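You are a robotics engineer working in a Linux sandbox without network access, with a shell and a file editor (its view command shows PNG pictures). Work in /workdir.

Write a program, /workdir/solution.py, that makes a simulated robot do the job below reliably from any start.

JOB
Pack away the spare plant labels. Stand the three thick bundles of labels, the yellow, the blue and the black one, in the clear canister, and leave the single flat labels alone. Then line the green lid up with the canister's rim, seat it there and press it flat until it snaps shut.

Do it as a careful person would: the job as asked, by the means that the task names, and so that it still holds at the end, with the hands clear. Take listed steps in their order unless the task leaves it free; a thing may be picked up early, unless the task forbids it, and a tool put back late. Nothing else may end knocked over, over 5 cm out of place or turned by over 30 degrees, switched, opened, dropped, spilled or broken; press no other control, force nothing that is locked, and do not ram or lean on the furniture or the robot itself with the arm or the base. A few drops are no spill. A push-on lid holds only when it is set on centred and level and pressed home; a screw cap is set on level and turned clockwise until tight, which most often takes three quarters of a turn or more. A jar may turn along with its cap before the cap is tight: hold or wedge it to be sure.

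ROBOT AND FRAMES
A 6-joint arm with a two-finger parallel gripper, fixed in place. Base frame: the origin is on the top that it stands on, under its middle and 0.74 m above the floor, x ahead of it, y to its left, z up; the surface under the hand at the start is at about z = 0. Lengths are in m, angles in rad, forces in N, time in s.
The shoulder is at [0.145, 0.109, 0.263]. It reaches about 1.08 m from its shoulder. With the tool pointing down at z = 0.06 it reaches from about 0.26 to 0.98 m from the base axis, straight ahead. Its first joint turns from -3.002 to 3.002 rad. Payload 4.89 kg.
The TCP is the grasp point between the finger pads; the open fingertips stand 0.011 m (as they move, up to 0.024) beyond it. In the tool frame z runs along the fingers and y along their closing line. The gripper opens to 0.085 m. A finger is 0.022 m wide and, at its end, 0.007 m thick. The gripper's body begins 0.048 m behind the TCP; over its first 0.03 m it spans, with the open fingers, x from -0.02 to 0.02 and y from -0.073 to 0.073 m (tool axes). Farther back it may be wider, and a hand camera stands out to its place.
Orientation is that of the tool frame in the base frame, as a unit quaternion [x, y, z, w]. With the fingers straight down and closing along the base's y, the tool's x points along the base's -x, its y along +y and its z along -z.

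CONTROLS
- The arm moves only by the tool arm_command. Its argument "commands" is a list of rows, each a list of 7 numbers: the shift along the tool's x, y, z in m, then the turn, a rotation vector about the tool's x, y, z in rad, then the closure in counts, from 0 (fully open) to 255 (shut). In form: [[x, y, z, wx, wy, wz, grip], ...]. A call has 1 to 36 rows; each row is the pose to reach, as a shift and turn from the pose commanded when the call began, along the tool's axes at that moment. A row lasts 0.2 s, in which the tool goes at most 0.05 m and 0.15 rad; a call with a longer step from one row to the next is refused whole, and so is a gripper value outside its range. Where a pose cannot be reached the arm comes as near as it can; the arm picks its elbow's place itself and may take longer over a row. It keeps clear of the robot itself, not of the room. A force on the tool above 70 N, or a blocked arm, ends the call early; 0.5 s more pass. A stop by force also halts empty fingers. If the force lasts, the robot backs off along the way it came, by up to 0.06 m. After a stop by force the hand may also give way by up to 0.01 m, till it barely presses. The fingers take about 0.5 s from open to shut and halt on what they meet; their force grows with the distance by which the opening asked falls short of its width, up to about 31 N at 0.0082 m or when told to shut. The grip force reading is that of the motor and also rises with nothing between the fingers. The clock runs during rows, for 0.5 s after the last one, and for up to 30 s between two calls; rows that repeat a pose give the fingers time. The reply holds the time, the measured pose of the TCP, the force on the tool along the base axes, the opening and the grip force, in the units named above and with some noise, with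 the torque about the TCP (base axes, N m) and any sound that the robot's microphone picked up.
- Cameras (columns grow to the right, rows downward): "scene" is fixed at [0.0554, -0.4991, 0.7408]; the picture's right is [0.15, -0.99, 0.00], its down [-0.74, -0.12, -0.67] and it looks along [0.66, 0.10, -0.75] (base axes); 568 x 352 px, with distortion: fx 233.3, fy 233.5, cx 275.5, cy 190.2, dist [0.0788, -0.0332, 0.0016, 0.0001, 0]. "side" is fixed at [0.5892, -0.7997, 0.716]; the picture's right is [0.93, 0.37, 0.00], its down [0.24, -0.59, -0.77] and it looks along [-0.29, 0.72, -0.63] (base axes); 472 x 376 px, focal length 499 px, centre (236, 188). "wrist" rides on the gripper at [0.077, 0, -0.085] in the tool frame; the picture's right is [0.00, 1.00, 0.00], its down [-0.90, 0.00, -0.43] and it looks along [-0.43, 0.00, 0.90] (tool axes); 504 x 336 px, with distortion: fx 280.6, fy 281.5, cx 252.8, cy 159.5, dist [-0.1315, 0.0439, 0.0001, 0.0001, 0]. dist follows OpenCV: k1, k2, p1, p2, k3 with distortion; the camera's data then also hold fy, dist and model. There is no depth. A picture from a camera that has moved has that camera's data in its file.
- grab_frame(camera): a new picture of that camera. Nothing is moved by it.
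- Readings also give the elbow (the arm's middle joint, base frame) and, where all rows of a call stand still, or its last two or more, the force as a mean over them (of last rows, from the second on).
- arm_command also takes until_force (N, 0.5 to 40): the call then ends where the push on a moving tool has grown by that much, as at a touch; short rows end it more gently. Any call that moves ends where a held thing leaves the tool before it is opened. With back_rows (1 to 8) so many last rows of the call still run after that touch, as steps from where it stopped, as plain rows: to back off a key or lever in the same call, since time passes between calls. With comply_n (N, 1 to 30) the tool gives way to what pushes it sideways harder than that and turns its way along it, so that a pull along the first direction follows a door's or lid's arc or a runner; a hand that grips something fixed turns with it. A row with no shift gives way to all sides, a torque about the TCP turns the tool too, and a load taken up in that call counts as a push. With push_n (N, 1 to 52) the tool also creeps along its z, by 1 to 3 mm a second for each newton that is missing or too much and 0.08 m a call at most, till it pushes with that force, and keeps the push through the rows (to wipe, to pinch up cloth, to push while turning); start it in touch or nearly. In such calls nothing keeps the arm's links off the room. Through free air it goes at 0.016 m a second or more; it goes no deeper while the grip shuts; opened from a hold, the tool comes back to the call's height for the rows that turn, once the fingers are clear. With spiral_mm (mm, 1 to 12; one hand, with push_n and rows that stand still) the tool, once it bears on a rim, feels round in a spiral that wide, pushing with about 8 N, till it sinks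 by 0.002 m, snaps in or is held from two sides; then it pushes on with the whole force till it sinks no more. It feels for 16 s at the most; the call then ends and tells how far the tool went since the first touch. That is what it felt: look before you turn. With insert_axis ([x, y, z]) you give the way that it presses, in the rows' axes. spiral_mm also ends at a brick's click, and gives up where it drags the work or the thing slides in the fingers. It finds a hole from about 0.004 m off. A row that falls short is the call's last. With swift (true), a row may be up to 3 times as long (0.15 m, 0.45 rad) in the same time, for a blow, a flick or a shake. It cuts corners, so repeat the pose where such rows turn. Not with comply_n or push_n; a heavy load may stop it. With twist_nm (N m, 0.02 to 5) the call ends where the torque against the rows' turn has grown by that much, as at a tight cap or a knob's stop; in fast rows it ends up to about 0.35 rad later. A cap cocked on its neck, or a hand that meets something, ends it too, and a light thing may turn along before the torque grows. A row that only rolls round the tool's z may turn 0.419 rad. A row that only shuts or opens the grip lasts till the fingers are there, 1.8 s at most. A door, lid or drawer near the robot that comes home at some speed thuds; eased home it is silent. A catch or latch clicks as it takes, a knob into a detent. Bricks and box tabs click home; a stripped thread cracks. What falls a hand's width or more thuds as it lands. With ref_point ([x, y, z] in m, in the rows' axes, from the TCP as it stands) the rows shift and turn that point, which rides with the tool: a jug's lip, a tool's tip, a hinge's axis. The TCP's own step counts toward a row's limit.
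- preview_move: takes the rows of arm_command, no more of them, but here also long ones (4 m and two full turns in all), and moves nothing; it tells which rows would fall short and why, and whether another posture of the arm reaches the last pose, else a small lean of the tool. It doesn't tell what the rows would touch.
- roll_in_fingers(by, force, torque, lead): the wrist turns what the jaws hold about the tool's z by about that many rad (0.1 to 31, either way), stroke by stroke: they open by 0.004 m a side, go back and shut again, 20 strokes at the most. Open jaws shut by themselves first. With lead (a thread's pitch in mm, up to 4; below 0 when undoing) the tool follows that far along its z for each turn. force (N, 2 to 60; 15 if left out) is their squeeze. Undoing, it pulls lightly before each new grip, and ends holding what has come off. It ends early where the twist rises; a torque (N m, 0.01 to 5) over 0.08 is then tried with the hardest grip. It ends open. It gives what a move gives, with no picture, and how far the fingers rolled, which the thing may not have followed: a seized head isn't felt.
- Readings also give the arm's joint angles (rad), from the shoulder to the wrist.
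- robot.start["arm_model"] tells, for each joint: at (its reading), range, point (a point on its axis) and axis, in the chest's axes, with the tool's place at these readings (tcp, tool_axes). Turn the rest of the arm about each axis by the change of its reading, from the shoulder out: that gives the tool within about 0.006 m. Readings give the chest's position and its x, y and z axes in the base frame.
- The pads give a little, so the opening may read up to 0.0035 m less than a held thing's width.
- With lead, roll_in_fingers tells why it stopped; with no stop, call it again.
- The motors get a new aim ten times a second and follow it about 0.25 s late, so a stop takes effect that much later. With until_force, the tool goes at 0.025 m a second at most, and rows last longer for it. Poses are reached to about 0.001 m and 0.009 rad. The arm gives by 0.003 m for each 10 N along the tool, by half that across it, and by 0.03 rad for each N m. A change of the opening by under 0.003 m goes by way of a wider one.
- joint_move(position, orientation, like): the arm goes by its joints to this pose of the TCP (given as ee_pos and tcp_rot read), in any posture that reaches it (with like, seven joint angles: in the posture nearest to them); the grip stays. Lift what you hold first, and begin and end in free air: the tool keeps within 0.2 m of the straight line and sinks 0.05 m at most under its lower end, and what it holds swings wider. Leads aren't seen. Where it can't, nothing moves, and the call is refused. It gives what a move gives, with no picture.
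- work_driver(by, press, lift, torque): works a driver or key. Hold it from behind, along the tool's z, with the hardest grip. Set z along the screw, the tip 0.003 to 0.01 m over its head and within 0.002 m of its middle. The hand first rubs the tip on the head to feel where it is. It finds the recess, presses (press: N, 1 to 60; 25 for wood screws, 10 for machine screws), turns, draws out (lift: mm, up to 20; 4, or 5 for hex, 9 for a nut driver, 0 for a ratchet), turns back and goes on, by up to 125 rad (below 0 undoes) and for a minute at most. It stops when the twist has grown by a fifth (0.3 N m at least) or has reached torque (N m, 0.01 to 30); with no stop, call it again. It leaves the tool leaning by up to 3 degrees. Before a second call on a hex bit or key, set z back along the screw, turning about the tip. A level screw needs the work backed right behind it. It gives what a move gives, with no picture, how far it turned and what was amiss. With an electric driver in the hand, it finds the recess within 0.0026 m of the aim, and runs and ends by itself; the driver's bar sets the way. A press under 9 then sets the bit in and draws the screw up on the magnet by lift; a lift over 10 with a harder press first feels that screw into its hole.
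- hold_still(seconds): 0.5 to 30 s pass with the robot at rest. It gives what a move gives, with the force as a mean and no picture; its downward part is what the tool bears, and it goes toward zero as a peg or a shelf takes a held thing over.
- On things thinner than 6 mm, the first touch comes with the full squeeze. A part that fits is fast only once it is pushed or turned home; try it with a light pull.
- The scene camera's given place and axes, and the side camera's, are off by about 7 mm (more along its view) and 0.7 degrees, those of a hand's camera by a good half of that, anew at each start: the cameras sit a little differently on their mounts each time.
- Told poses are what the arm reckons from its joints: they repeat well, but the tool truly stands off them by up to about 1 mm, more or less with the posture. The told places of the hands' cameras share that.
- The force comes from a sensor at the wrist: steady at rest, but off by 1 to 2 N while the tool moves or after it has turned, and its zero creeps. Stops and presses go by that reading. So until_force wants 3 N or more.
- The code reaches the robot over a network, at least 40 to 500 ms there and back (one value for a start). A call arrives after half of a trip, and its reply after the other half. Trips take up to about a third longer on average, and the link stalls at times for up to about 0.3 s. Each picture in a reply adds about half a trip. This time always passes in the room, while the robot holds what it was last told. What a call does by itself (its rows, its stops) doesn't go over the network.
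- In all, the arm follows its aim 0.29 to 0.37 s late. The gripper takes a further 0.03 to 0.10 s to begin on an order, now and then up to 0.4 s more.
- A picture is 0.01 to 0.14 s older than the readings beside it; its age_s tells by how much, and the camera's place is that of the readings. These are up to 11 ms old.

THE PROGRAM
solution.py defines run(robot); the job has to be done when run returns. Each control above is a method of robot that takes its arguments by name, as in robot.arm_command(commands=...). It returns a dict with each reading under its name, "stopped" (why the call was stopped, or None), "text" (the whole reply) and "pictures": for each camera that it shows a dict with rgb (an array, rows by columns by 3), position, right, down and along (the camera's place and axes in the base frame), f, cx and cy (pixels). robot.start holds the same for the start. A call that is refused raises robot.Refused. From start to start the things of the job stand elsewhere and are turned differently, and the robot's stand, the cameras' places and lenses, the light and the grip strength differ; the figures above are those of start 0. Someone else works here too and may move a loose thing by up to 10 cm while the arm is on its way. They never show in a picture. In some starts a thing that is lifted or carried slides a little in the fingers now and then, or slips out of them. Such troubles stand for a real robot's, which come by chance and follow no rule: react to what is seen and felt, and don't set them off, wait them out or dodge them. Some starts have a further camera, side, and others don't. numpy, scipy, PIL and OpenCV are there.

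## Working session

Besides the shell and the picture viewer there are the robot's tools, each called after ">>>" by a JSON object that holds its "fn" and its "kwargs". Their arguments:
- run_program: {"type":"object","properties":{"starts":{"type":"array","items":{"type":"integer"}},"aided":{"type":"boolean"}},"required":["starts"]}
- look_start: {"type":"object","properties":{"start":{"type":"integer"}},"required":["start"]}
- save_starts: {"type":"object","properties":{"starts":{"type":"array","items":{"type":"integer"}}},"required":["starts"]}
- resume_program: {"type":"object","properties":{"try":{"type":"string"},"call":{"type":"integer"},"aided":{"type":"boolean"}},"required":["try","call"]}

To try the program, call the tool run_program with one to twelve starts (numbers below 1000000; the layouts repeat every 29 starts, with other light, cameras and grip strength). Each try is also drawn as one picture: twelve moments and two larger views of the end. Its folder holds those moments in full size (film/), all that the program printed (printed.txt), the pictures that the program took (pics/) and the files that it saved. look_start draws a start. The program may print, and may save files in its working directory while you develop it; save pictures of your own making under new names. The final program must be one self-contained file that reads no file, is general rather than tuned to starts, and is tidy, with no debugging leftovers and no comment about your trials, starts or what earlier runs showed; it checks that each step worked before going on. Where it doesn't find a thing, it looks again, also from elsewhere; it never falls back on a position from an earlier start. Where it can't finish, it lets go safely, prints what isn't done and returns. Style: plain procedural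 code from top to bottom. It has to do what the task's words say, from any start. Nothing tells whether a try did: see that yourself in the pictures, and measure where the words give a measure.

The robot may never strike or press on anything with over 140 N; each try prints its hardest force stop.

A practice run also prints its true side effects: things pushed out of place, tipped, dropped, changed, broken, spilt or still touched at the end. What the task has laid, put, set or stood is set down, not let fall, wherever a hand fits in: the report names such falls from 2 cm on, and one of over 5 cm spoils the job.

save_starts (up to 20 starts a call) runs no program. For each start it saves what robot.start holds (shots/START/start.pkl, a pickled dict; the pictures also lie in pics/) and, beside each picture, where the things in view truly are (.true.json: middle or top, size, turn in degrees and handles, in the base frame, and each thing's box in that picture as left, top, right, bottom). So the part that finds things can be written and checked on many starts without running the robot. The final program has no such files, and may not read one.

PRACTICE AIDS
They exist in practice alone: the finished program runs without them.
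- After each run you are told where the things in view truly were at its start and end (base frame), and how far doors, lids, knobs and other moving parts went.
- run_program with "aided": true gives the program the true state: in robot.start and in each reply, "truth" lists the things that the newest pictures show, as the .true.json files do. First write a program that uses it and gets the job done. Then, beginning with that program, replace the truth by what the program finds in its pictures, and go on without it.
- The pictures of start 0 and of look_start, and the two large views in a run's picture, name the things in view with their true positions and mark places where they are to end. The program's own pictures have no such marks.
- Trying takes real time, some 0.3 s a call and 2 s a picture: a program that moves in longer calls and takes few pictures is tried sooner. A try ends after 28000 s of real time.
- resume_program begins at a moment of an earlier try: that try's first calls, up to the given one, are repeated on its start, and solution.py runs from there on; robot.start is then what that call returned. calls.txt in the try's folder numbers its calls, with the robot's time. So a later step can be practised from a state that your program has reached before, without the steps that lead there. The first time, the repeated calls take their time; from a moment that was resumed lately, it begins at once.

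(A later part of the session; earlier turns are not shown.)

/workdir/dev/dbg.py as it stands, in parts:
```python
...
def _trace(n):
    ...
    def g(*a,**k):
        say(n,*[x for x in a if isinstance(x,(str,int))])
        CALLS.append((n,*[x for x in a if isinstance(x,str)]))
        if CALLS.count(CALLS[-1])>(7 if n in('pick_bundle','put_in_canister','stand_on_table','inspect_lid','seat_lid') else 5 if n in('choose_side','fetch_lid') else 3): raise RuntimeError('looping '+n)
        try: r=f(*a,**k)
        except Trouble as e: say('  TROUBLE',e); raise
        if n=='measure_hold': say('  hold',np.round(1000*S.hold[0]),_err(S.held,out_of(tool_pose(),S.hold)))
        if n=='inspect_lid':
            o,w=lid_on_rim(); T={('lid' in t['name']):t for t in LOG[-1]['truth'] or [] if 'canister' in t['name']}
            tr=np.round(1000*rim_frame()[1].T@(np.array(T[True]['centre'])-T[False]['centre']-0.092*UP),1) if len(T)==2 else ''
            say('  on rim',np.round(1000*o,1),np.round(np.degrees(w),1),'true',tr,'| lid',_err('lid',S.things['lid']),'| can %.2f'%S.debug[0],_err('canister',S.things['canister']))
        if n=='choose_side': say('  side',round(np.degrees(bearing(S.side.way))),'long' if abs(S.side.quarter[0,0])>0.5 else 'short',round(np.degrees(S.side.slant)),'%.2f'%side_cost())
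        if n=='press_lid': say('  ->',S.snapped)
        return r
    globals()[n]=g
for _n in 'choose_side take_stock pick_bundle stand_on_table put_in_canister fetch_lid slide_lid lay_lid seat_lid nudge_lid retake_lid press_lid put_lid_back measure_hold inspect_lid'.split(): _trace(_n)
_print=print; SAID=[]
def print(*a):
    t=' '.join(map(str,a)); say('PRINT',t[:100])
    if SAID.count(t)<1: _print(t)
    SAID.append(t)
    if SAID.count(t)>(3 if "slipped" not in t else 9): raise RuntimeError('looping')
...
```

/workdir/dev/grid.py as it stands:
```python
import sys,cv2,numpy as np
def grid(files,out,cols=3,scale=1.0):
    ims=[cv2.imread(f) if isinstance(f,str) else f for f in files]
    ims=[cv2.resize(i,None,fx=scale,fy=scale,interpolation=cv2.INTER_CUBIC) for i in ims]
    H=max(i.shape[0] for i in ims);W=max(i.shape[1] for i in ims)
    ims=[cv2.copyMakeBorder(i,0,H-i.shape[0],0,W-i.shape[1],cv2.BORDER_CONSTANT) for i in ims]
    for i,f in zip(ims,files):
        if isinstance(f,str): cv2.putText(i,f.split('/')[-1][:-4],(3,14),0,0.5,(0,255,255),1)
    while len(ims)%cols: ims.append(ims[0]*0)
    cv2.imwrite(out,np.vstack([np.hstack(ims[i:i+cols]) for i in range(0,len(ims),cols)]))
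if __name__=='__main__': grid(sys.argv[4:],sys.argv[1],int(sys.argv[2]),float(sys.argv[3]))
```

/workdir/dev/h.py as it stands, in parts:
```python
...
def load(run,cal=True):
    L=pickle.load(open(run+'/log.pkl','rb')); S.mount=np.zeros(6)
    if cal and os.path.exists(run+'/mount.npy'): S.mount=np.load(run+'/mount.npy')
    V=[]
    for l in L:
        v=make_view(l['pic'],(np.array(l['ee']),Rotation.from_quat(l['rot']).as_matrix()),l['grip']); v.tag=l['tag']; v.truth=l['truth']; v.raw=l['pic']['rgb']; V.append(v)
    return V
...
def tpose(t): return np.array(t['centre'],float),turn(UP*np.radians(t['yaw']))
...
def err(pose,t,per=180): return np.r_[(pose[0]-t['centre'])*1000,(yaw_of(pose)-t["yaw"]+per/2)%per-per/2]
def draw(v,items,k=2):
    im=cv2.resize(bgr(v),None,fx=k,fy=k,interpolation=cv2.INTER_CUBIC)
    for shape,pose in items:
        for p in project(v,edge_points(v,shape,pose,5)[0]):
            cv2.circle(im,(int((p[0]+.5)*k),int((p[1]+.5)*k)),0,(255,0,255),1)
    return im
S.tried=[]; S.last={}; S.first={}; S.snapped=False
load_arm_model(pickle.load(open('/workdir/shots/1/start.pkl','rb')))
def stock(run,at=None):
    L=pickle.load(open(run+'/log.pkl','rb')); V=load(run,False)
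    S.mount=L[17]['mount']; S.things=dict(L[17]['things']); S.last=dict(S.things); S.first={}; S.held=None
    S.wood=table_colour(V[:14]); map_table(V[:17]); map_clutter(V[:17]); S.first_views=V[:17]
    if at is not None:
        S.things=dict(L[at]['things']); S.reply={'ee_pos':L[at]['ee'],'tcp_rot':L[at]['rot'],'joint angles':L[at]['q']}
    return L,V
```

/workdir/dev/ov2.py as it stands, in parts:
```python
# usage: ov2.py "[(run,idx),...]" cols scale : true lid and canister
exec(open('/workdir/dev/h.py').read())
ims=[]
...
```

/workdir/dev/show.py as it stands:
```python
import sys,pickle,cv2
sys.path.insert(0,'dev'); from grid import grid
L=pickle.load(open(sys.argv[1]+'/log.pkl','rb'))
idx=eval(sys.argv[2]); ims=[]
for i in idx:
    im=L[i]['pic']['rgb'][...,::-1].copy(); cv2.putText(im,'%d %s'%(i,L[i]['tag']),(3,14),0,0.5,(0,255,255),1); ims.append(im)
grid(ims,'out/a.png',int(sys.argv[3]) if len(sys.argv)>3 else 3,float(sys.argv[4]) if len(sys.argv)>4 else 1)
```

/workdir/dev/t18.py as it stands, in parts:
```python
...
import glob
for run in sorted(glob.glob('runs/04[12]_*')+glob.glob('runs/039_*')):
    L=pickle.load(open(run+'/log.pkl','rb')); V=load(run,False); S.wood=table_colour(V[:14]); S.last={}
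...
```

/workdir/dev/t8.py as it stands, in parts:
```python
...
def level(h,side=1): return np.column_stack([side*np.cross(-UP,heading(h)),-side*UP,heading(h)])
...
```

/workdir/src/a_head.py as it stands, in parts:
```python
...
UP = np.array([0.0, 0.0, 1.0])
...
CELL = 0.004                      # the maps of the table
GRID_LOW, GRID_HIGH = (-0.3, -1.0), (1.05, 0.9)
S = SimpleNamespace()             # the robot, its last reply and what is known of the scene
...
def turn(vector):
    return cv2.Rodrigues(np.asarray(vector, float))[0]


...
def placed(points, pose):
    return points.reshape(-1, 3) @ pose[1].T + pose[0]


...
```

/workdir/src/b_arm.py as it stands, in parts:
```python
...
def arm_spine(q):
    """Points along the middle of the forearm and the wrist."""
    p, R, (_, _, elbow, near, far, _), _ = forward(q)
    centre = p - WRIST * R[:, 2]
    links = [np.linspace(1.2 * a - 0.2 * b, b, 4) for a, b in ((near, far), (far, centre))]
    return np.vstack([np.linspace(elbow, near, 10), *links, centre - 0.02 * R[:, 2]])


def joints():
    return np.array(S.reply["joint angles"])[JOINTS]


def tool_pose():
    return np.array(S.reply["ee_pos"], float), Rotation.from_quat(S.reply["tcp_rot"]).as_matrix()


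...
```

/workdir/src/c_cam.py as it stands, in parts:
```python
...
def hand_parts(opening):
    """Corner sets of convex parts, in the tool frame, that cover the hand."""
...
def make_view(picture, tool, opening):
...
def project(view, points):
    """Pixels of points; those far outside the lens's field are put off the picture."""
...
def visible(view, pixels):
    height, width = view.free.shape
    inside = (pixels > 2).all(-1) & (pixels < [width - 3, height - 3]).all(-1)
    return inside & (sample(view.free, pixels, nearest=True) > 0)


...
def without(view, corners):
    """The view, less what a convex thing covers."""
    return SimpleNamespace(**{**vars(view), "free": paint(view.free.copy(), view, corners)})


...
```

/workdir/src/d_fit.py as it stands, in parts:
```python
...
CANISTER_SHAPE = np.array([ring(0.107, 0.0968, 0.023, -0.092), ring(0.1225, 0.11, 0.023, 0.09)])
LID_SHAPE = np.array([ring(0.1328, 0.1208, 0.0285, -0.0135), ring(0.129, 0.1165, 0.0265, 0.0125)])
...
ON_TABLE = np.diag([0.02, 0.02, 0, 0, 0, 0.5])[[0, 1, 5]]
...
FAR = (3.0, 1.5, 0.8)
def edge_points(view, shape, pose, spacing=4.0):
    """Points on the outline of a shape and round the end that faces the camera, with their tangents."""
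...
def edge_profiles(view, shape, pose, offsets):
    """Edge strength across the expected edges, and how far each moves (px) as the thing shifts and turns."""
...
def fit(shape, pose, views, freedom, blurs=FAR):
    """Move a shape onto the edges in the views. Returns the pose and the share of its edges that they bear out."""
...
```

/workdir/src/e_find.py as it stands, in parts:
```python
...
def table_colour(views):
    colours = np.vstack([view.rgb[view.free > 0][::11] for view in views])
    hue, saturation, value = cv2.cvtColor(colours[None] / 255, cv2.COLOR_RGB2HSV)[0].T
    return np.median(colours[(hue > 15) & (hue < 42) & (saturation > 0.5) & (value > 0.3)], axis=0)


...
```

View /workdir/out/a.png

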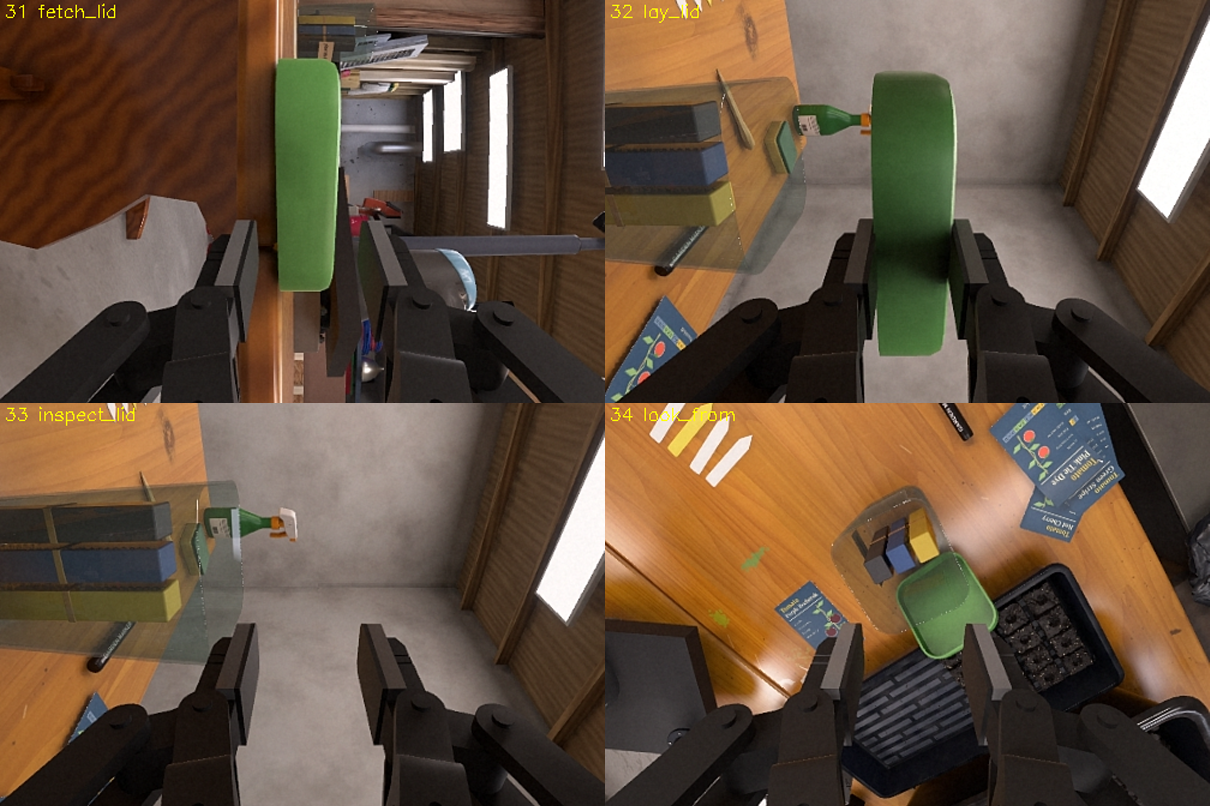

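```bash
cd /workdir; cat > dev/t21.py <<'E'
exec(open('/workdir/dev/h.py').read())
run=sys.argv[1]; L,V=stock(run,int(sys.argv[2]))
im=np.dstack([S.table*60+S.heights*700,S.table*60+S.bare*40,S.table*60+S.heights*0]).clip(0,255).astype(np.uint8)
im=cv2.resize(im,None,fx=2,fy=2,interpolation=cv2.INTER_NEAREST)
def px(p): return tuple(((p[1::-1]-GRID_LOW[::-1])/CELL*2).astype(int).tolist())
for p in arm_spine(joints()): cv2.circle(im,px(p),22,(0,255,255),1)
for p in placed(np.vstack(hand_parts(0.04)),tool_pose()): cv2.circle(im,px(p),1,(0,255,0),-1)
seen=[]
for l in L:
    for t in l['truth'] or []:
        if t['name'] not in seen and 'centre' in t and 'size' in t and t['centre'][2]+t['size'][2]/2>0.05: seen.append(t['name']); cv2.putText(im,t['name'][-9:],px(np.array(t['centre'])),0,0.4,(255,255,255),1); print(t)
print(np.round(joints(),2),np.round(arm_spine(joints())[-9:],3))
cv2.imwrite('out/b.png',im[::-1,::-1][::-1,::-1])
E
python3 dev/t21.py runs/049_start16 33; ls runs/049_start16/film
```

```text
{'name': 'bundle of plant labels', 'centre': [0.646, -0.484, 0.069], 'size': [0.025, 0.031, 0.138], 'yaw': -41.0, 'tilt': 0, 'foot_top_z': [0.0, 0.138]}
{'name': 'label canister', 'centre': [0.306, -0.528, 0.092], 'size': [0.124, 0.112, 0.184], 'yaw': -148.0, 'tilt': 0, 'foot_top_z': [0.0, 0.184]}
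{'name': 'wooden dibber', 'centre': [0.56, -0.373, 0.007], 'size': [0.018, 0.018, 0.142], 'yaw': -141.0, 'tilt': 87, 'foot_top_z': [-0.007, 0.021]}
{'name': 'garden marker', 'centre': [0.487, -0.567, 0.009], 'size': [0.017, 0.017, 0.125], 'yaw': 131.0, 'tilt': 90, 'foot_top_z': [-0.002, 0.019]}
{'name': 'plant mister', 'centre': [0.866, -0.265, 0.112], 'size': [0.099, 0.052, 0.225], 'yaw': 155.0, 'tilt': 0, 'foot_top_z': [0.0, 0.225]}
{'name': 'canister lid', 'centre': [0.265, -0.555, 0.274], 'size': [0.133, 0.121, 0.027], 'yaw': -148.0, 'tilt': 1, 'foot_top_z': [0.259, 0.289]}
[-1.84  1.06  0.86  0.35  0.91 -1.57] [[-0.153 -0.708  0.34 ]
 [-0.104 -0.721  0.34 ]
 [-0.055 -0.734  0.34 ]
 [-0.006 -0.748  0.34 ]
 [-0.006 -0.748  0.36 ]
 [-0.006 -0.748  0.32 ]
 [-0.006 -0.748  0.28 ]
 [-0.006 -0.748  0.24 ]
 [-0.022 -0.76   0.24 ]]
00_0s.png
01_23s.png
02_46s.png
03_77s.png
04_120s.png
05_155s.png
06_205s.png
07_255s.png
08_317s.png
09_392s.png
10_484s.png
11_574s.png
```

View /workdir/out/b.png

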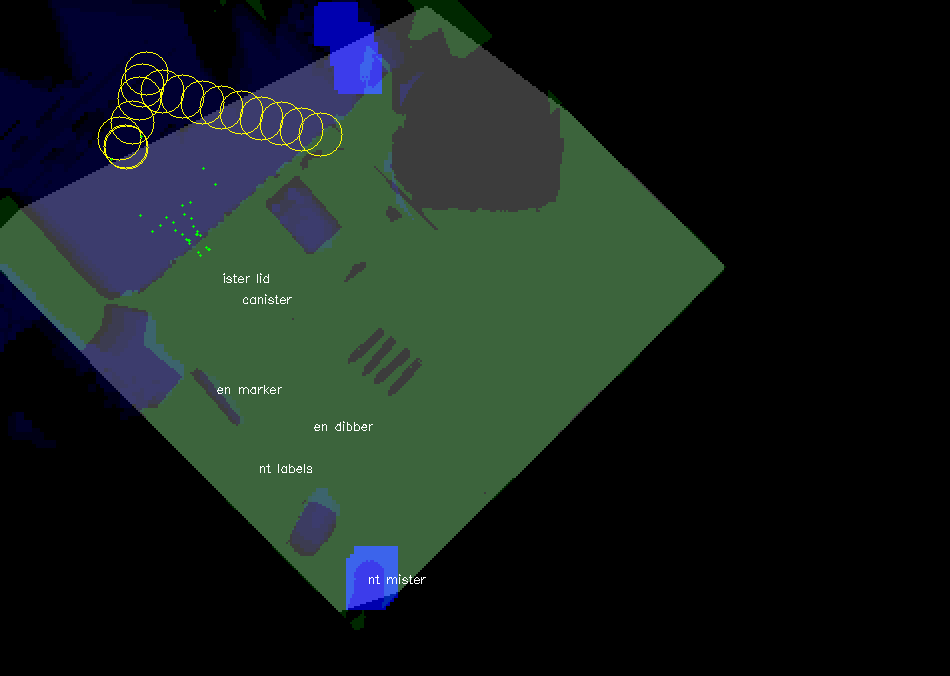

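```bash
cd /workdir; cat > dev/x1.py <<'E'


def run(robot):
    S.robot, S.reply, S.grip, S.held, S.snapped = robot, robot.start, 144, None, False
    print(robot.start['joint angles'], robot.start['ee_pos'], robot.start['wrist_force'], robot.start['elbow'])
    for k in range(4):
        r=robot.arm_command(commands=[[0,0,-0.004,0,0,0,144],[0,0,-0.008,0,0,0,144],[0,0,-0.008,0,0,0,144]])
        print(r['joint angles'], r['ee_pos'], r['wrist_force'], r['stopped'])
        if r['stopped']: break
    robot.grab_frame(camera='scene')
E
cat src/*.py dev/x1.py > solution.py
```

```text
(no output)
```

>>> {"fn": "resume_program", "kwargs": {"try": "runs/049_start16", "call": 157, "aided": true}}

```text
start 16: the program ran to its end; ended at 296 s after 2 calls; force stops 0; side effects: canister/cap is still touched; mixing tub is still touched; picture: runs/057_start16/film.png
truly, at the start (base frame, m): bundle of plant labels middle [0.646, -0.484, 0.069], turned -41.0 degrees; label canister middle [0.306, -0.528, 0.092], turned -148.0 degrees; bundle of plant labels middle [0.33, -0.386, 0.069], turned 156.0 degrees; bundle of plant labels middle [0.332, -0.18, 0.069], turned -65.0 degrees
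truly, at the end (base frame, m): bundle of plant labels middle [0.322, -0.552, 0.073], turned -58.0 degrees; label canister middle [0.307, -0.529, 0.092], turned -149.0 degrees; bundle of plant labels middle [0.291, -0.502, 0.073], turned 121.0 degrees; bundle of plant labels middle [0.306, -0.527, 0.073], turned -58.0 degrees; canister lid middle [0.289, -0.54, 0.178], turned -149.0 degrees; soil block middle [0.154, -0.663, 0.026], turned 130.0 degrees; soil block middle [0.115, -0.618, 0.026], turned 131.0 degrees; soil block middle [0.189, -0.703, 0.026], turned 132.0 degrees; soil block middle [0.117, -0.694, 0.026], turned 132.0 degrees; soil block middle [0.078, -0.649, 0.026], turned 131.0 degrees; soil block middle [0.225, -0.744, 0.026], turned 131.0 degrees; soil block middle [0.153, -0.735, 0.026], turned 131.0 degrees; soil block middle [0.188, -0.775, 0.026], turned 132.0 degrees; soil block middle [0.08, -0.725, 0.026], turned 130.0 degrees; soil block middle [0.04, -0.679, 0.026], turned 131.0 degrees; soil block middle [0.116, -0.766, 0.026], turned 131.0 degrees
truly, parts that move: plant mister trigger turns from 0 (shut) to 20 (open) degrees: -0 at the start, -0 to -0 on the way, -0 at the end
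[-1.799, 1.052, 0.0, 1.03, 0.513, 0.862, -1.585] [0.225, -0.5798, 0.1824] [-5.6, 0.5, 7.6] [-0.017, -0.3609, 0.474]
[-1.799, 1.052, 0.0, 1.025, 0.508, 0.862, -1.583] [0.2244, -0.5803, 0.1829] [-4.5, 1.1, 7.5] stopped in row 3: the arm was blocked (hand on something outside); the commanded pose is now the measured one
```

View /workdir/runs/057_start16/film.png

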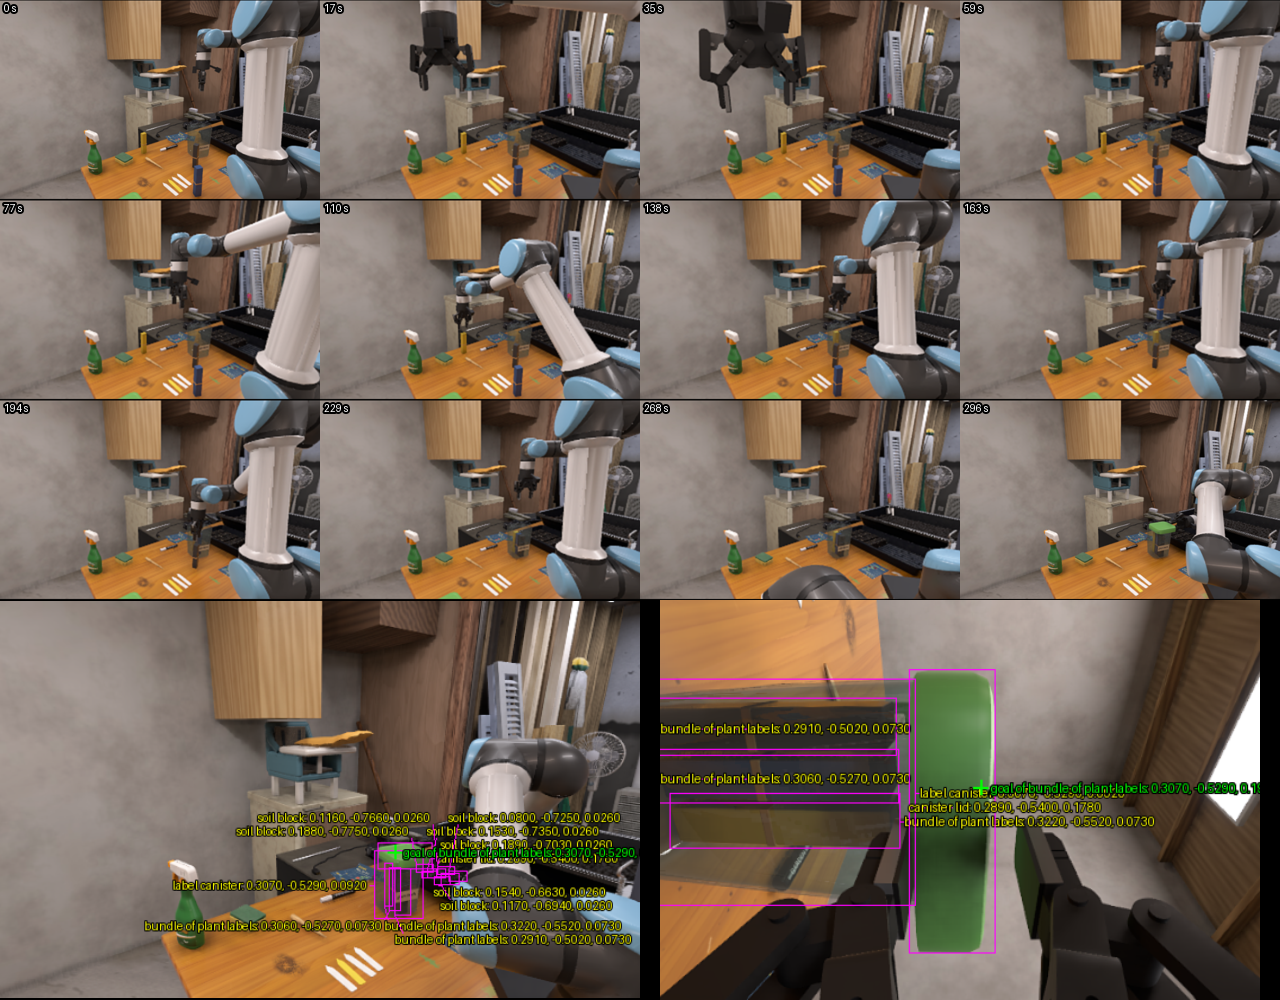

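```bash
cd /workdir; cat > dev/t22.py <<'E'
exec(open('/workdir/dev/h.py').read())
import json
seen={}
for s in range(29):
    for f in glob.glob('shots/%d/**/*.true.json'%s,recursive=True):
        d=json.load(open(f)); d=d if isinstance(d,list) else d.get('things',d)
        for t in d:
            if any(k in t['name'] for k in('bundle','label','lid','soil block','packet','marker','dibber','trigger','sponge')) and 'blocker' not in t['name']: continue
            seen.setdefault((t['name'],tuple(t.get('centre',[])),tuple(t.get('size',[])),t.get('yaw')),[]).append(s)
for run in glob.glob('runs/04[389]_*/log.pkl'):
    for l in pickle.load(open(run,'rb')):
        for t in l['truth'] or []:
            if 'tub' in t['name'] or 'tray' in t['name']: seen.setdefault((t['name'],tuple(t.get('centre',[])),tuple(t.get('size',[])),t.get('yaw')),[]).append(run[5:16])
for k,v in sorted(seen.items(),key=str): print(k,sorted(set(v),key=str)[:6])
E
python3 dev/t22.py; python3 dev/show.py runs/049_start16 "[0,1,2,12,13,14]" 3 0.9
```

```text
('plant mister', (0.8, 0.225, 0.112), (0.099, 0.052, 0.225), -160.0) [1]
('plant mister', (0.866, -0.265, 0.112), (0.099, 0.052, 0.225), 155.0) [22]
('seed tray', (-0.019, -0.674, 0.032), (0.543, 0.274, 0.064), 131.0) ['048_start10']
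('seed tray', (-0.054, -0.709, 0.032), (0.543, 0.274, 0.064), 131.0) ['043_start14']
('seed tray', (0.016, -0.639, 0.032), (0.543, 0.274, 0.064), 131.0) ['043_start9/', '048_start15', '049_start17', '049_start18', '049_start21']
('seed tray', (0.463, -0.64, 0.032), (0.543, 0.274, 0.064), 176.0) ['043_start6/', '048_start7/']
```

View /workdir/out/a.png

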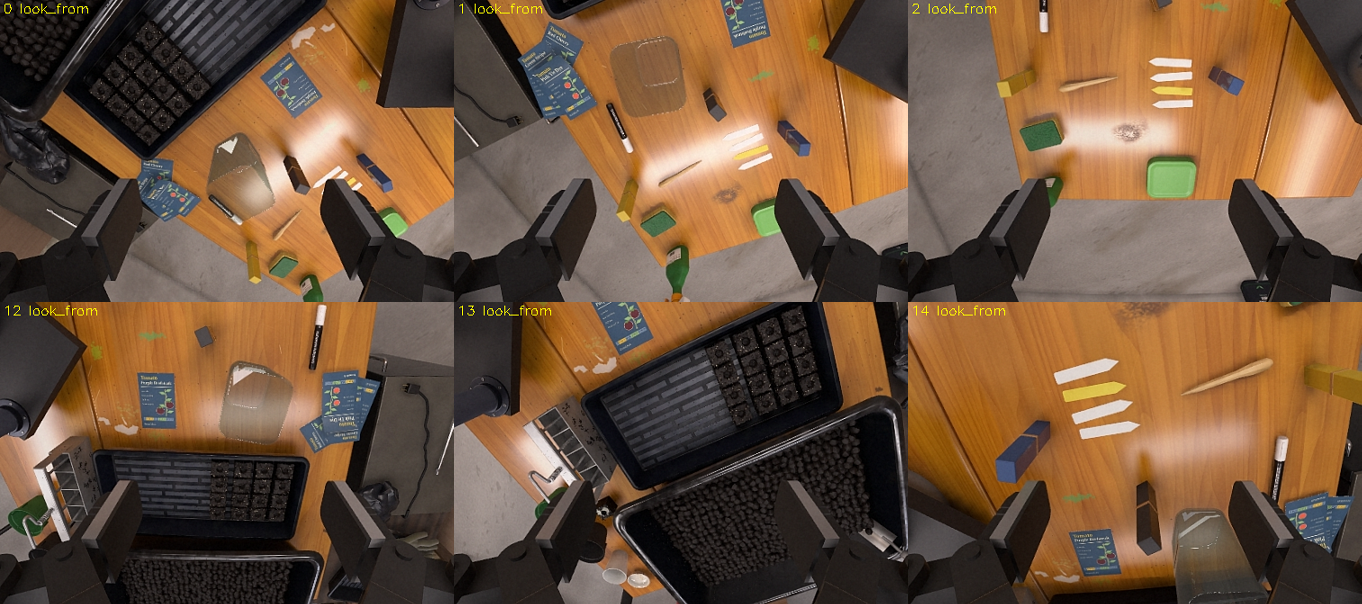

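```bash
cd /workdir; cat > dev/t23.py <<'E'
exec(open('/workdir/dev/h.py').read())
D=[]
for run in sorted(glob.glob('runs/04[389]_*')+glob.glob('runs/039_*')):
    L=pickle.load(open(run+'/log.pkl','rb'))
    for i,l in enumerate(L):
        if l['tag'] in('inspect_lid','seat_lid','lay_lid','nudge_lid'):
            T={('lid' in t['name']):t for t in l['truth'] or [] if 'canister' in t['name']}
            if len(T)==2 and T[True]['tilt']<2 and l['held'] is None:
                v=make_view(l['pic'],(np.array(l['ee']),Rotation.from_quat(l['rot']).as_matrix()),l['grip']); v.raw=l['pic']['rgb']
                D.append((run[5:],i,l['tag'],v,l['mount'],tpose(T[False]),tpose(T[True])))
pickle.dump(D,open('out/level.pkl','wb')); print(len(D))
rows=[]
for run,i,tag,v,m,can,lid in D:
    S.mount=m; v=without(v,placed(1.05*LID_SHAPE,lid))
    pts,tan=edge_points(v,CANISTER_SHAPE,can); px=project(v,pts); keep=visible(v,px); pts,tan=pts[keep],tan[keep]
    offs=np.arange(-10,10.01,0.5); st,J=edge_profiles(v,CANISTER_SHAPE,can,offs)
    out=pts-can[0]; vert=np.abs(tan[:,2])>0.05
    out[vert,2]=0; out/=np.linalg.norm(out,axis=1,keepdims=True)
    g=np.einsum('ki,ki->k',J[:,:3],out)
    left=(pts-can[0])@v.tool[1][:,0]>0
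    for k in range(len(pts)):
        if abs(g[k])<300: continue
        mm=offs/g[k]*1000; o=np.argsort(mm)
        rows.append((('L' if left[k] else 'R')+str(int(pts[k,2]/0.055)) if vert[k] else 'B',np.interp(np.arange(-4,4.1,0.5),mm[o],st[k][o])))
print('   ',np.arange(-4,4.1,0.5))
for key in sorted(set(r[0] for r in rows)):
    a=np.array([r[1] for r in rows if r[0]==key]); print(key,len(a),np.round(100*a.mean(0)).astype(int))
E
python3 dev/t23.py
```

```text
Traceback (most recent call last):
  File "/workdir/dev/t23.py", line 9, in <module>
    v=make_view(l['pic'],(np.array(l['ee']),Rotation.from_quat(l['rot']).as_matrix()),l['grip']); v.raw=l['pic']['rgb']
  File "/workdir/src/c_cam.py", line 27, in make_view
    paint(view.free, view, placed(part, tool))
    ~~~~~^^^^^^^^^^^^^^^^^^^^^^^^^^^^^^^^^^^^^
  File "/workdir/src/c_cam.py", line 73, in paint
    return cv2.fillConvexPoly(mask, cv2.convexHull(np.rint(project(view, corners)).astype(np.int32)), 0)
                                                           ~~~~~~~^^^^^^^^^^^^^^^
  File "/workdir/src/c_cam.py", line 46, in project
    place, axes = camera(view)
                  ~~~~~~^^^^^^
  File "/workdir/src/c_cam.py", line 40, in camera
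    mount = S.mount if mount is None else mount
            ^^^^^^^
AttributeError: 'types.SimpleNamespace' object has no attribute 'mount'
```

```bash
cd /workdir; sed -i 's/^S.tried=\[\];/S.mount=np.zeros(6); S.tried=[];/' dev/h.py; python3 dev/t23.py
```

```text
63
    [-4.  -3.5 -3.  -2.5 -2.  -1.5 -1.  -0.5  0.   0.5  1.   1.5  2.   2.5  3.   3.5  4. ]
B 785 [28 29 28 24 17 12 11 12 16 17 16 12  8  6  4  3  3]
L0 974 [10 10 14 16 15 19 21 23 30 32 26 18  8  4  3  3  4]
L1 1089 [ 6  7 10 15 20 23 25 26 28 30 28 23 13  9  6  6  7]
L2 813 [ 7  7  9 16 28 28 23 23 32 35 25 17  8  6  7  8  8]
R0 958 [ 6  8  9 14 13 13 21 31 36 26 23 17  6  2  2  2  2]
R1 980 [ 6  7 14 26 23 15 20 29 33 27 28 22  8  3  3  4  5]
R2 304 [ 8  8 14 31 26 11 18 26 29 27 31 16  4  3  5  5  5]
```

```bash
cd /workdir; cat > dev/t24.py <<'E'
exec(open('/workdir/dev/h.py').read())
ims=[]
for run,i in [('048_start5',36),('048_start12',41),('048_start15',44),('049_start18',47),('049_start18',50),('049_start12',45)]:
    L=pickle.load(open('runs/'+run+'/log.pkl','rb')); V=load('runs/'+run,False)[i:i+3]; S.mount=L[i]['mount']; S.wood=table_colour(load('runs/'+run,False)[:14])
    T={('lid' in t['name']):t for v in V for t in v.truth or [] if 'canister' in t['name']}
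    can,lid=tpose(T[False]),tpose(T[True])
    W=[without(v,placed(1.05*LID_SHAPE,lid)) for v in V]
    res=[]
    for d in ([0,0,0],[0.008,0,0],[0,-0.008,0],[-0.008,0.008,0]):
        p,s=fit(CANISTER_SHAPE,(can[0]+d,turn(UP*d[0]*5)@can[1]),W,ON_TABLE,(5.0,*FAR)); res.append((np.round(err(p,T[False])[[0,1,3]],1).tolist(),round(float(s),2)))
    print(run,[v.tag for v in V][0],res)
    ims+=[draw(v,[(CANISTER_SHAPE,can)]) for v in V]
montage(ims[:6],'out/a.png',3,0.45)
E
python3 dev/t24.py; sed -n '/^46/,$p' runs/049_start18/trace.txt | head -24 | cut -c1-140
```

```text
048_start5 look_from [([3.0, 2.1, 0.5], 0.53), ([3.0, 2.1, 0.5], 0.54), ([0.3, -2.2, 0.7], 0.65), ([-10.6, 17.7, -8.9], 0.31)]
048_start12 look_from [([0.3, -4.3, -0.1], 0.45), ([0.5, -2.9, -3.0], 0.45), ([-0.1, -4.5, -0.3], 0.46), ([-4.4, 8.2, 12.6], 0.34)]
048_start15 look_from [([3.8, -4.4, -0.2], 0.46), ([11.2, -0.4, -6.5], 0.32), ([3.6, -4.7, -0.6], 0.44), ([0.4, 20.4, -11.4], 0.23)]
049_start18 look_from [([1.0, 1.7, 1.1], 0.61), ([1.1, 1.7, 1.1], 0.62), ([1.6, -16.3, 7.7], 0.21), ([-11.8, 5.2, -6.1], 0.22)]
049_start18 look_from [([1.1, 2.3, 1.0], 0.57), ([1.2, 2.4, 1.0], 0.58), ([0.6, -17.3, 8.0], 0.21), ([-5.5, 2.6, -24.8], 0.2)]
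049_start12 look_from [([3.8, -2.9, -2.9], 0.52), ([2.0, 0.9, -0.5], 0.58), ([3.8, -3.1, -2.7], 0.52), ([4.1, -1.9, -4.9], 0.47)]
46 400s   on rim [-9.5  0.1 -4.8] [-1.3 -0.7  2.7] true [-7.9 -1.5 -6. ] | lid e[1 2 1] y-9.2 t1/0 | can 0.65 e[-1  1  0] y-11.9 t0/0
46 400s seat_lid
46 412s   TROUBLE the jaws did not close on the right thing
46 412s PRINT the jaws did not close on the right thing
49 436s   search lid 3 True 0.58/0.14 [ 0.419 -0.435  0.178] e[1 1 0] y-0.1 t2/0
49 436s inspect_lid
49 439s   TROUBLE a move was refused: it found no way there; nothing moved
49 439s PRINT a move was refused: it found no way there; nothing moved
52 458s   search lid 3 True 0.56/0.13 [ 0.418 -0.435  0.177] e[ 0  1 -1] y-0.0 t1/0
52 458s inspect_lid
52 461s   TROUBLE a move was refused: it found no way there; nothing moved
52 461s PRINT a move was refused: it found no way there; nothing moved
55 480s   search lid 3 True 0.57/0.13 [ 0.418 -0.435  0.177] e[ 0  1 -1] y-0.0 t1/0
55 480s inspect_lid
55 483s   TROUBLE a move was refused: it found no way there; nothing moved
55 483s PRINT a move was refused: it found no way there; nothing moved
58 503s   search lid 3 True 0.57/0.12 [ 0.419 -0.435  0.177] e[ 1  1 -1] y-0.1 t1/0
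58 503s inspect_lid
58 506s   TROUBLE a move was refused: it found no way there; nothing moved
58 506s PRINT a move was refused: it found no way there; nothing moved
58 506s Traceback (most recent call last):
  File "solution.py", line 207, in command
    S.reply = control(**arguments)
              ~~~~~~~^^^^^^^^^^^^^
```

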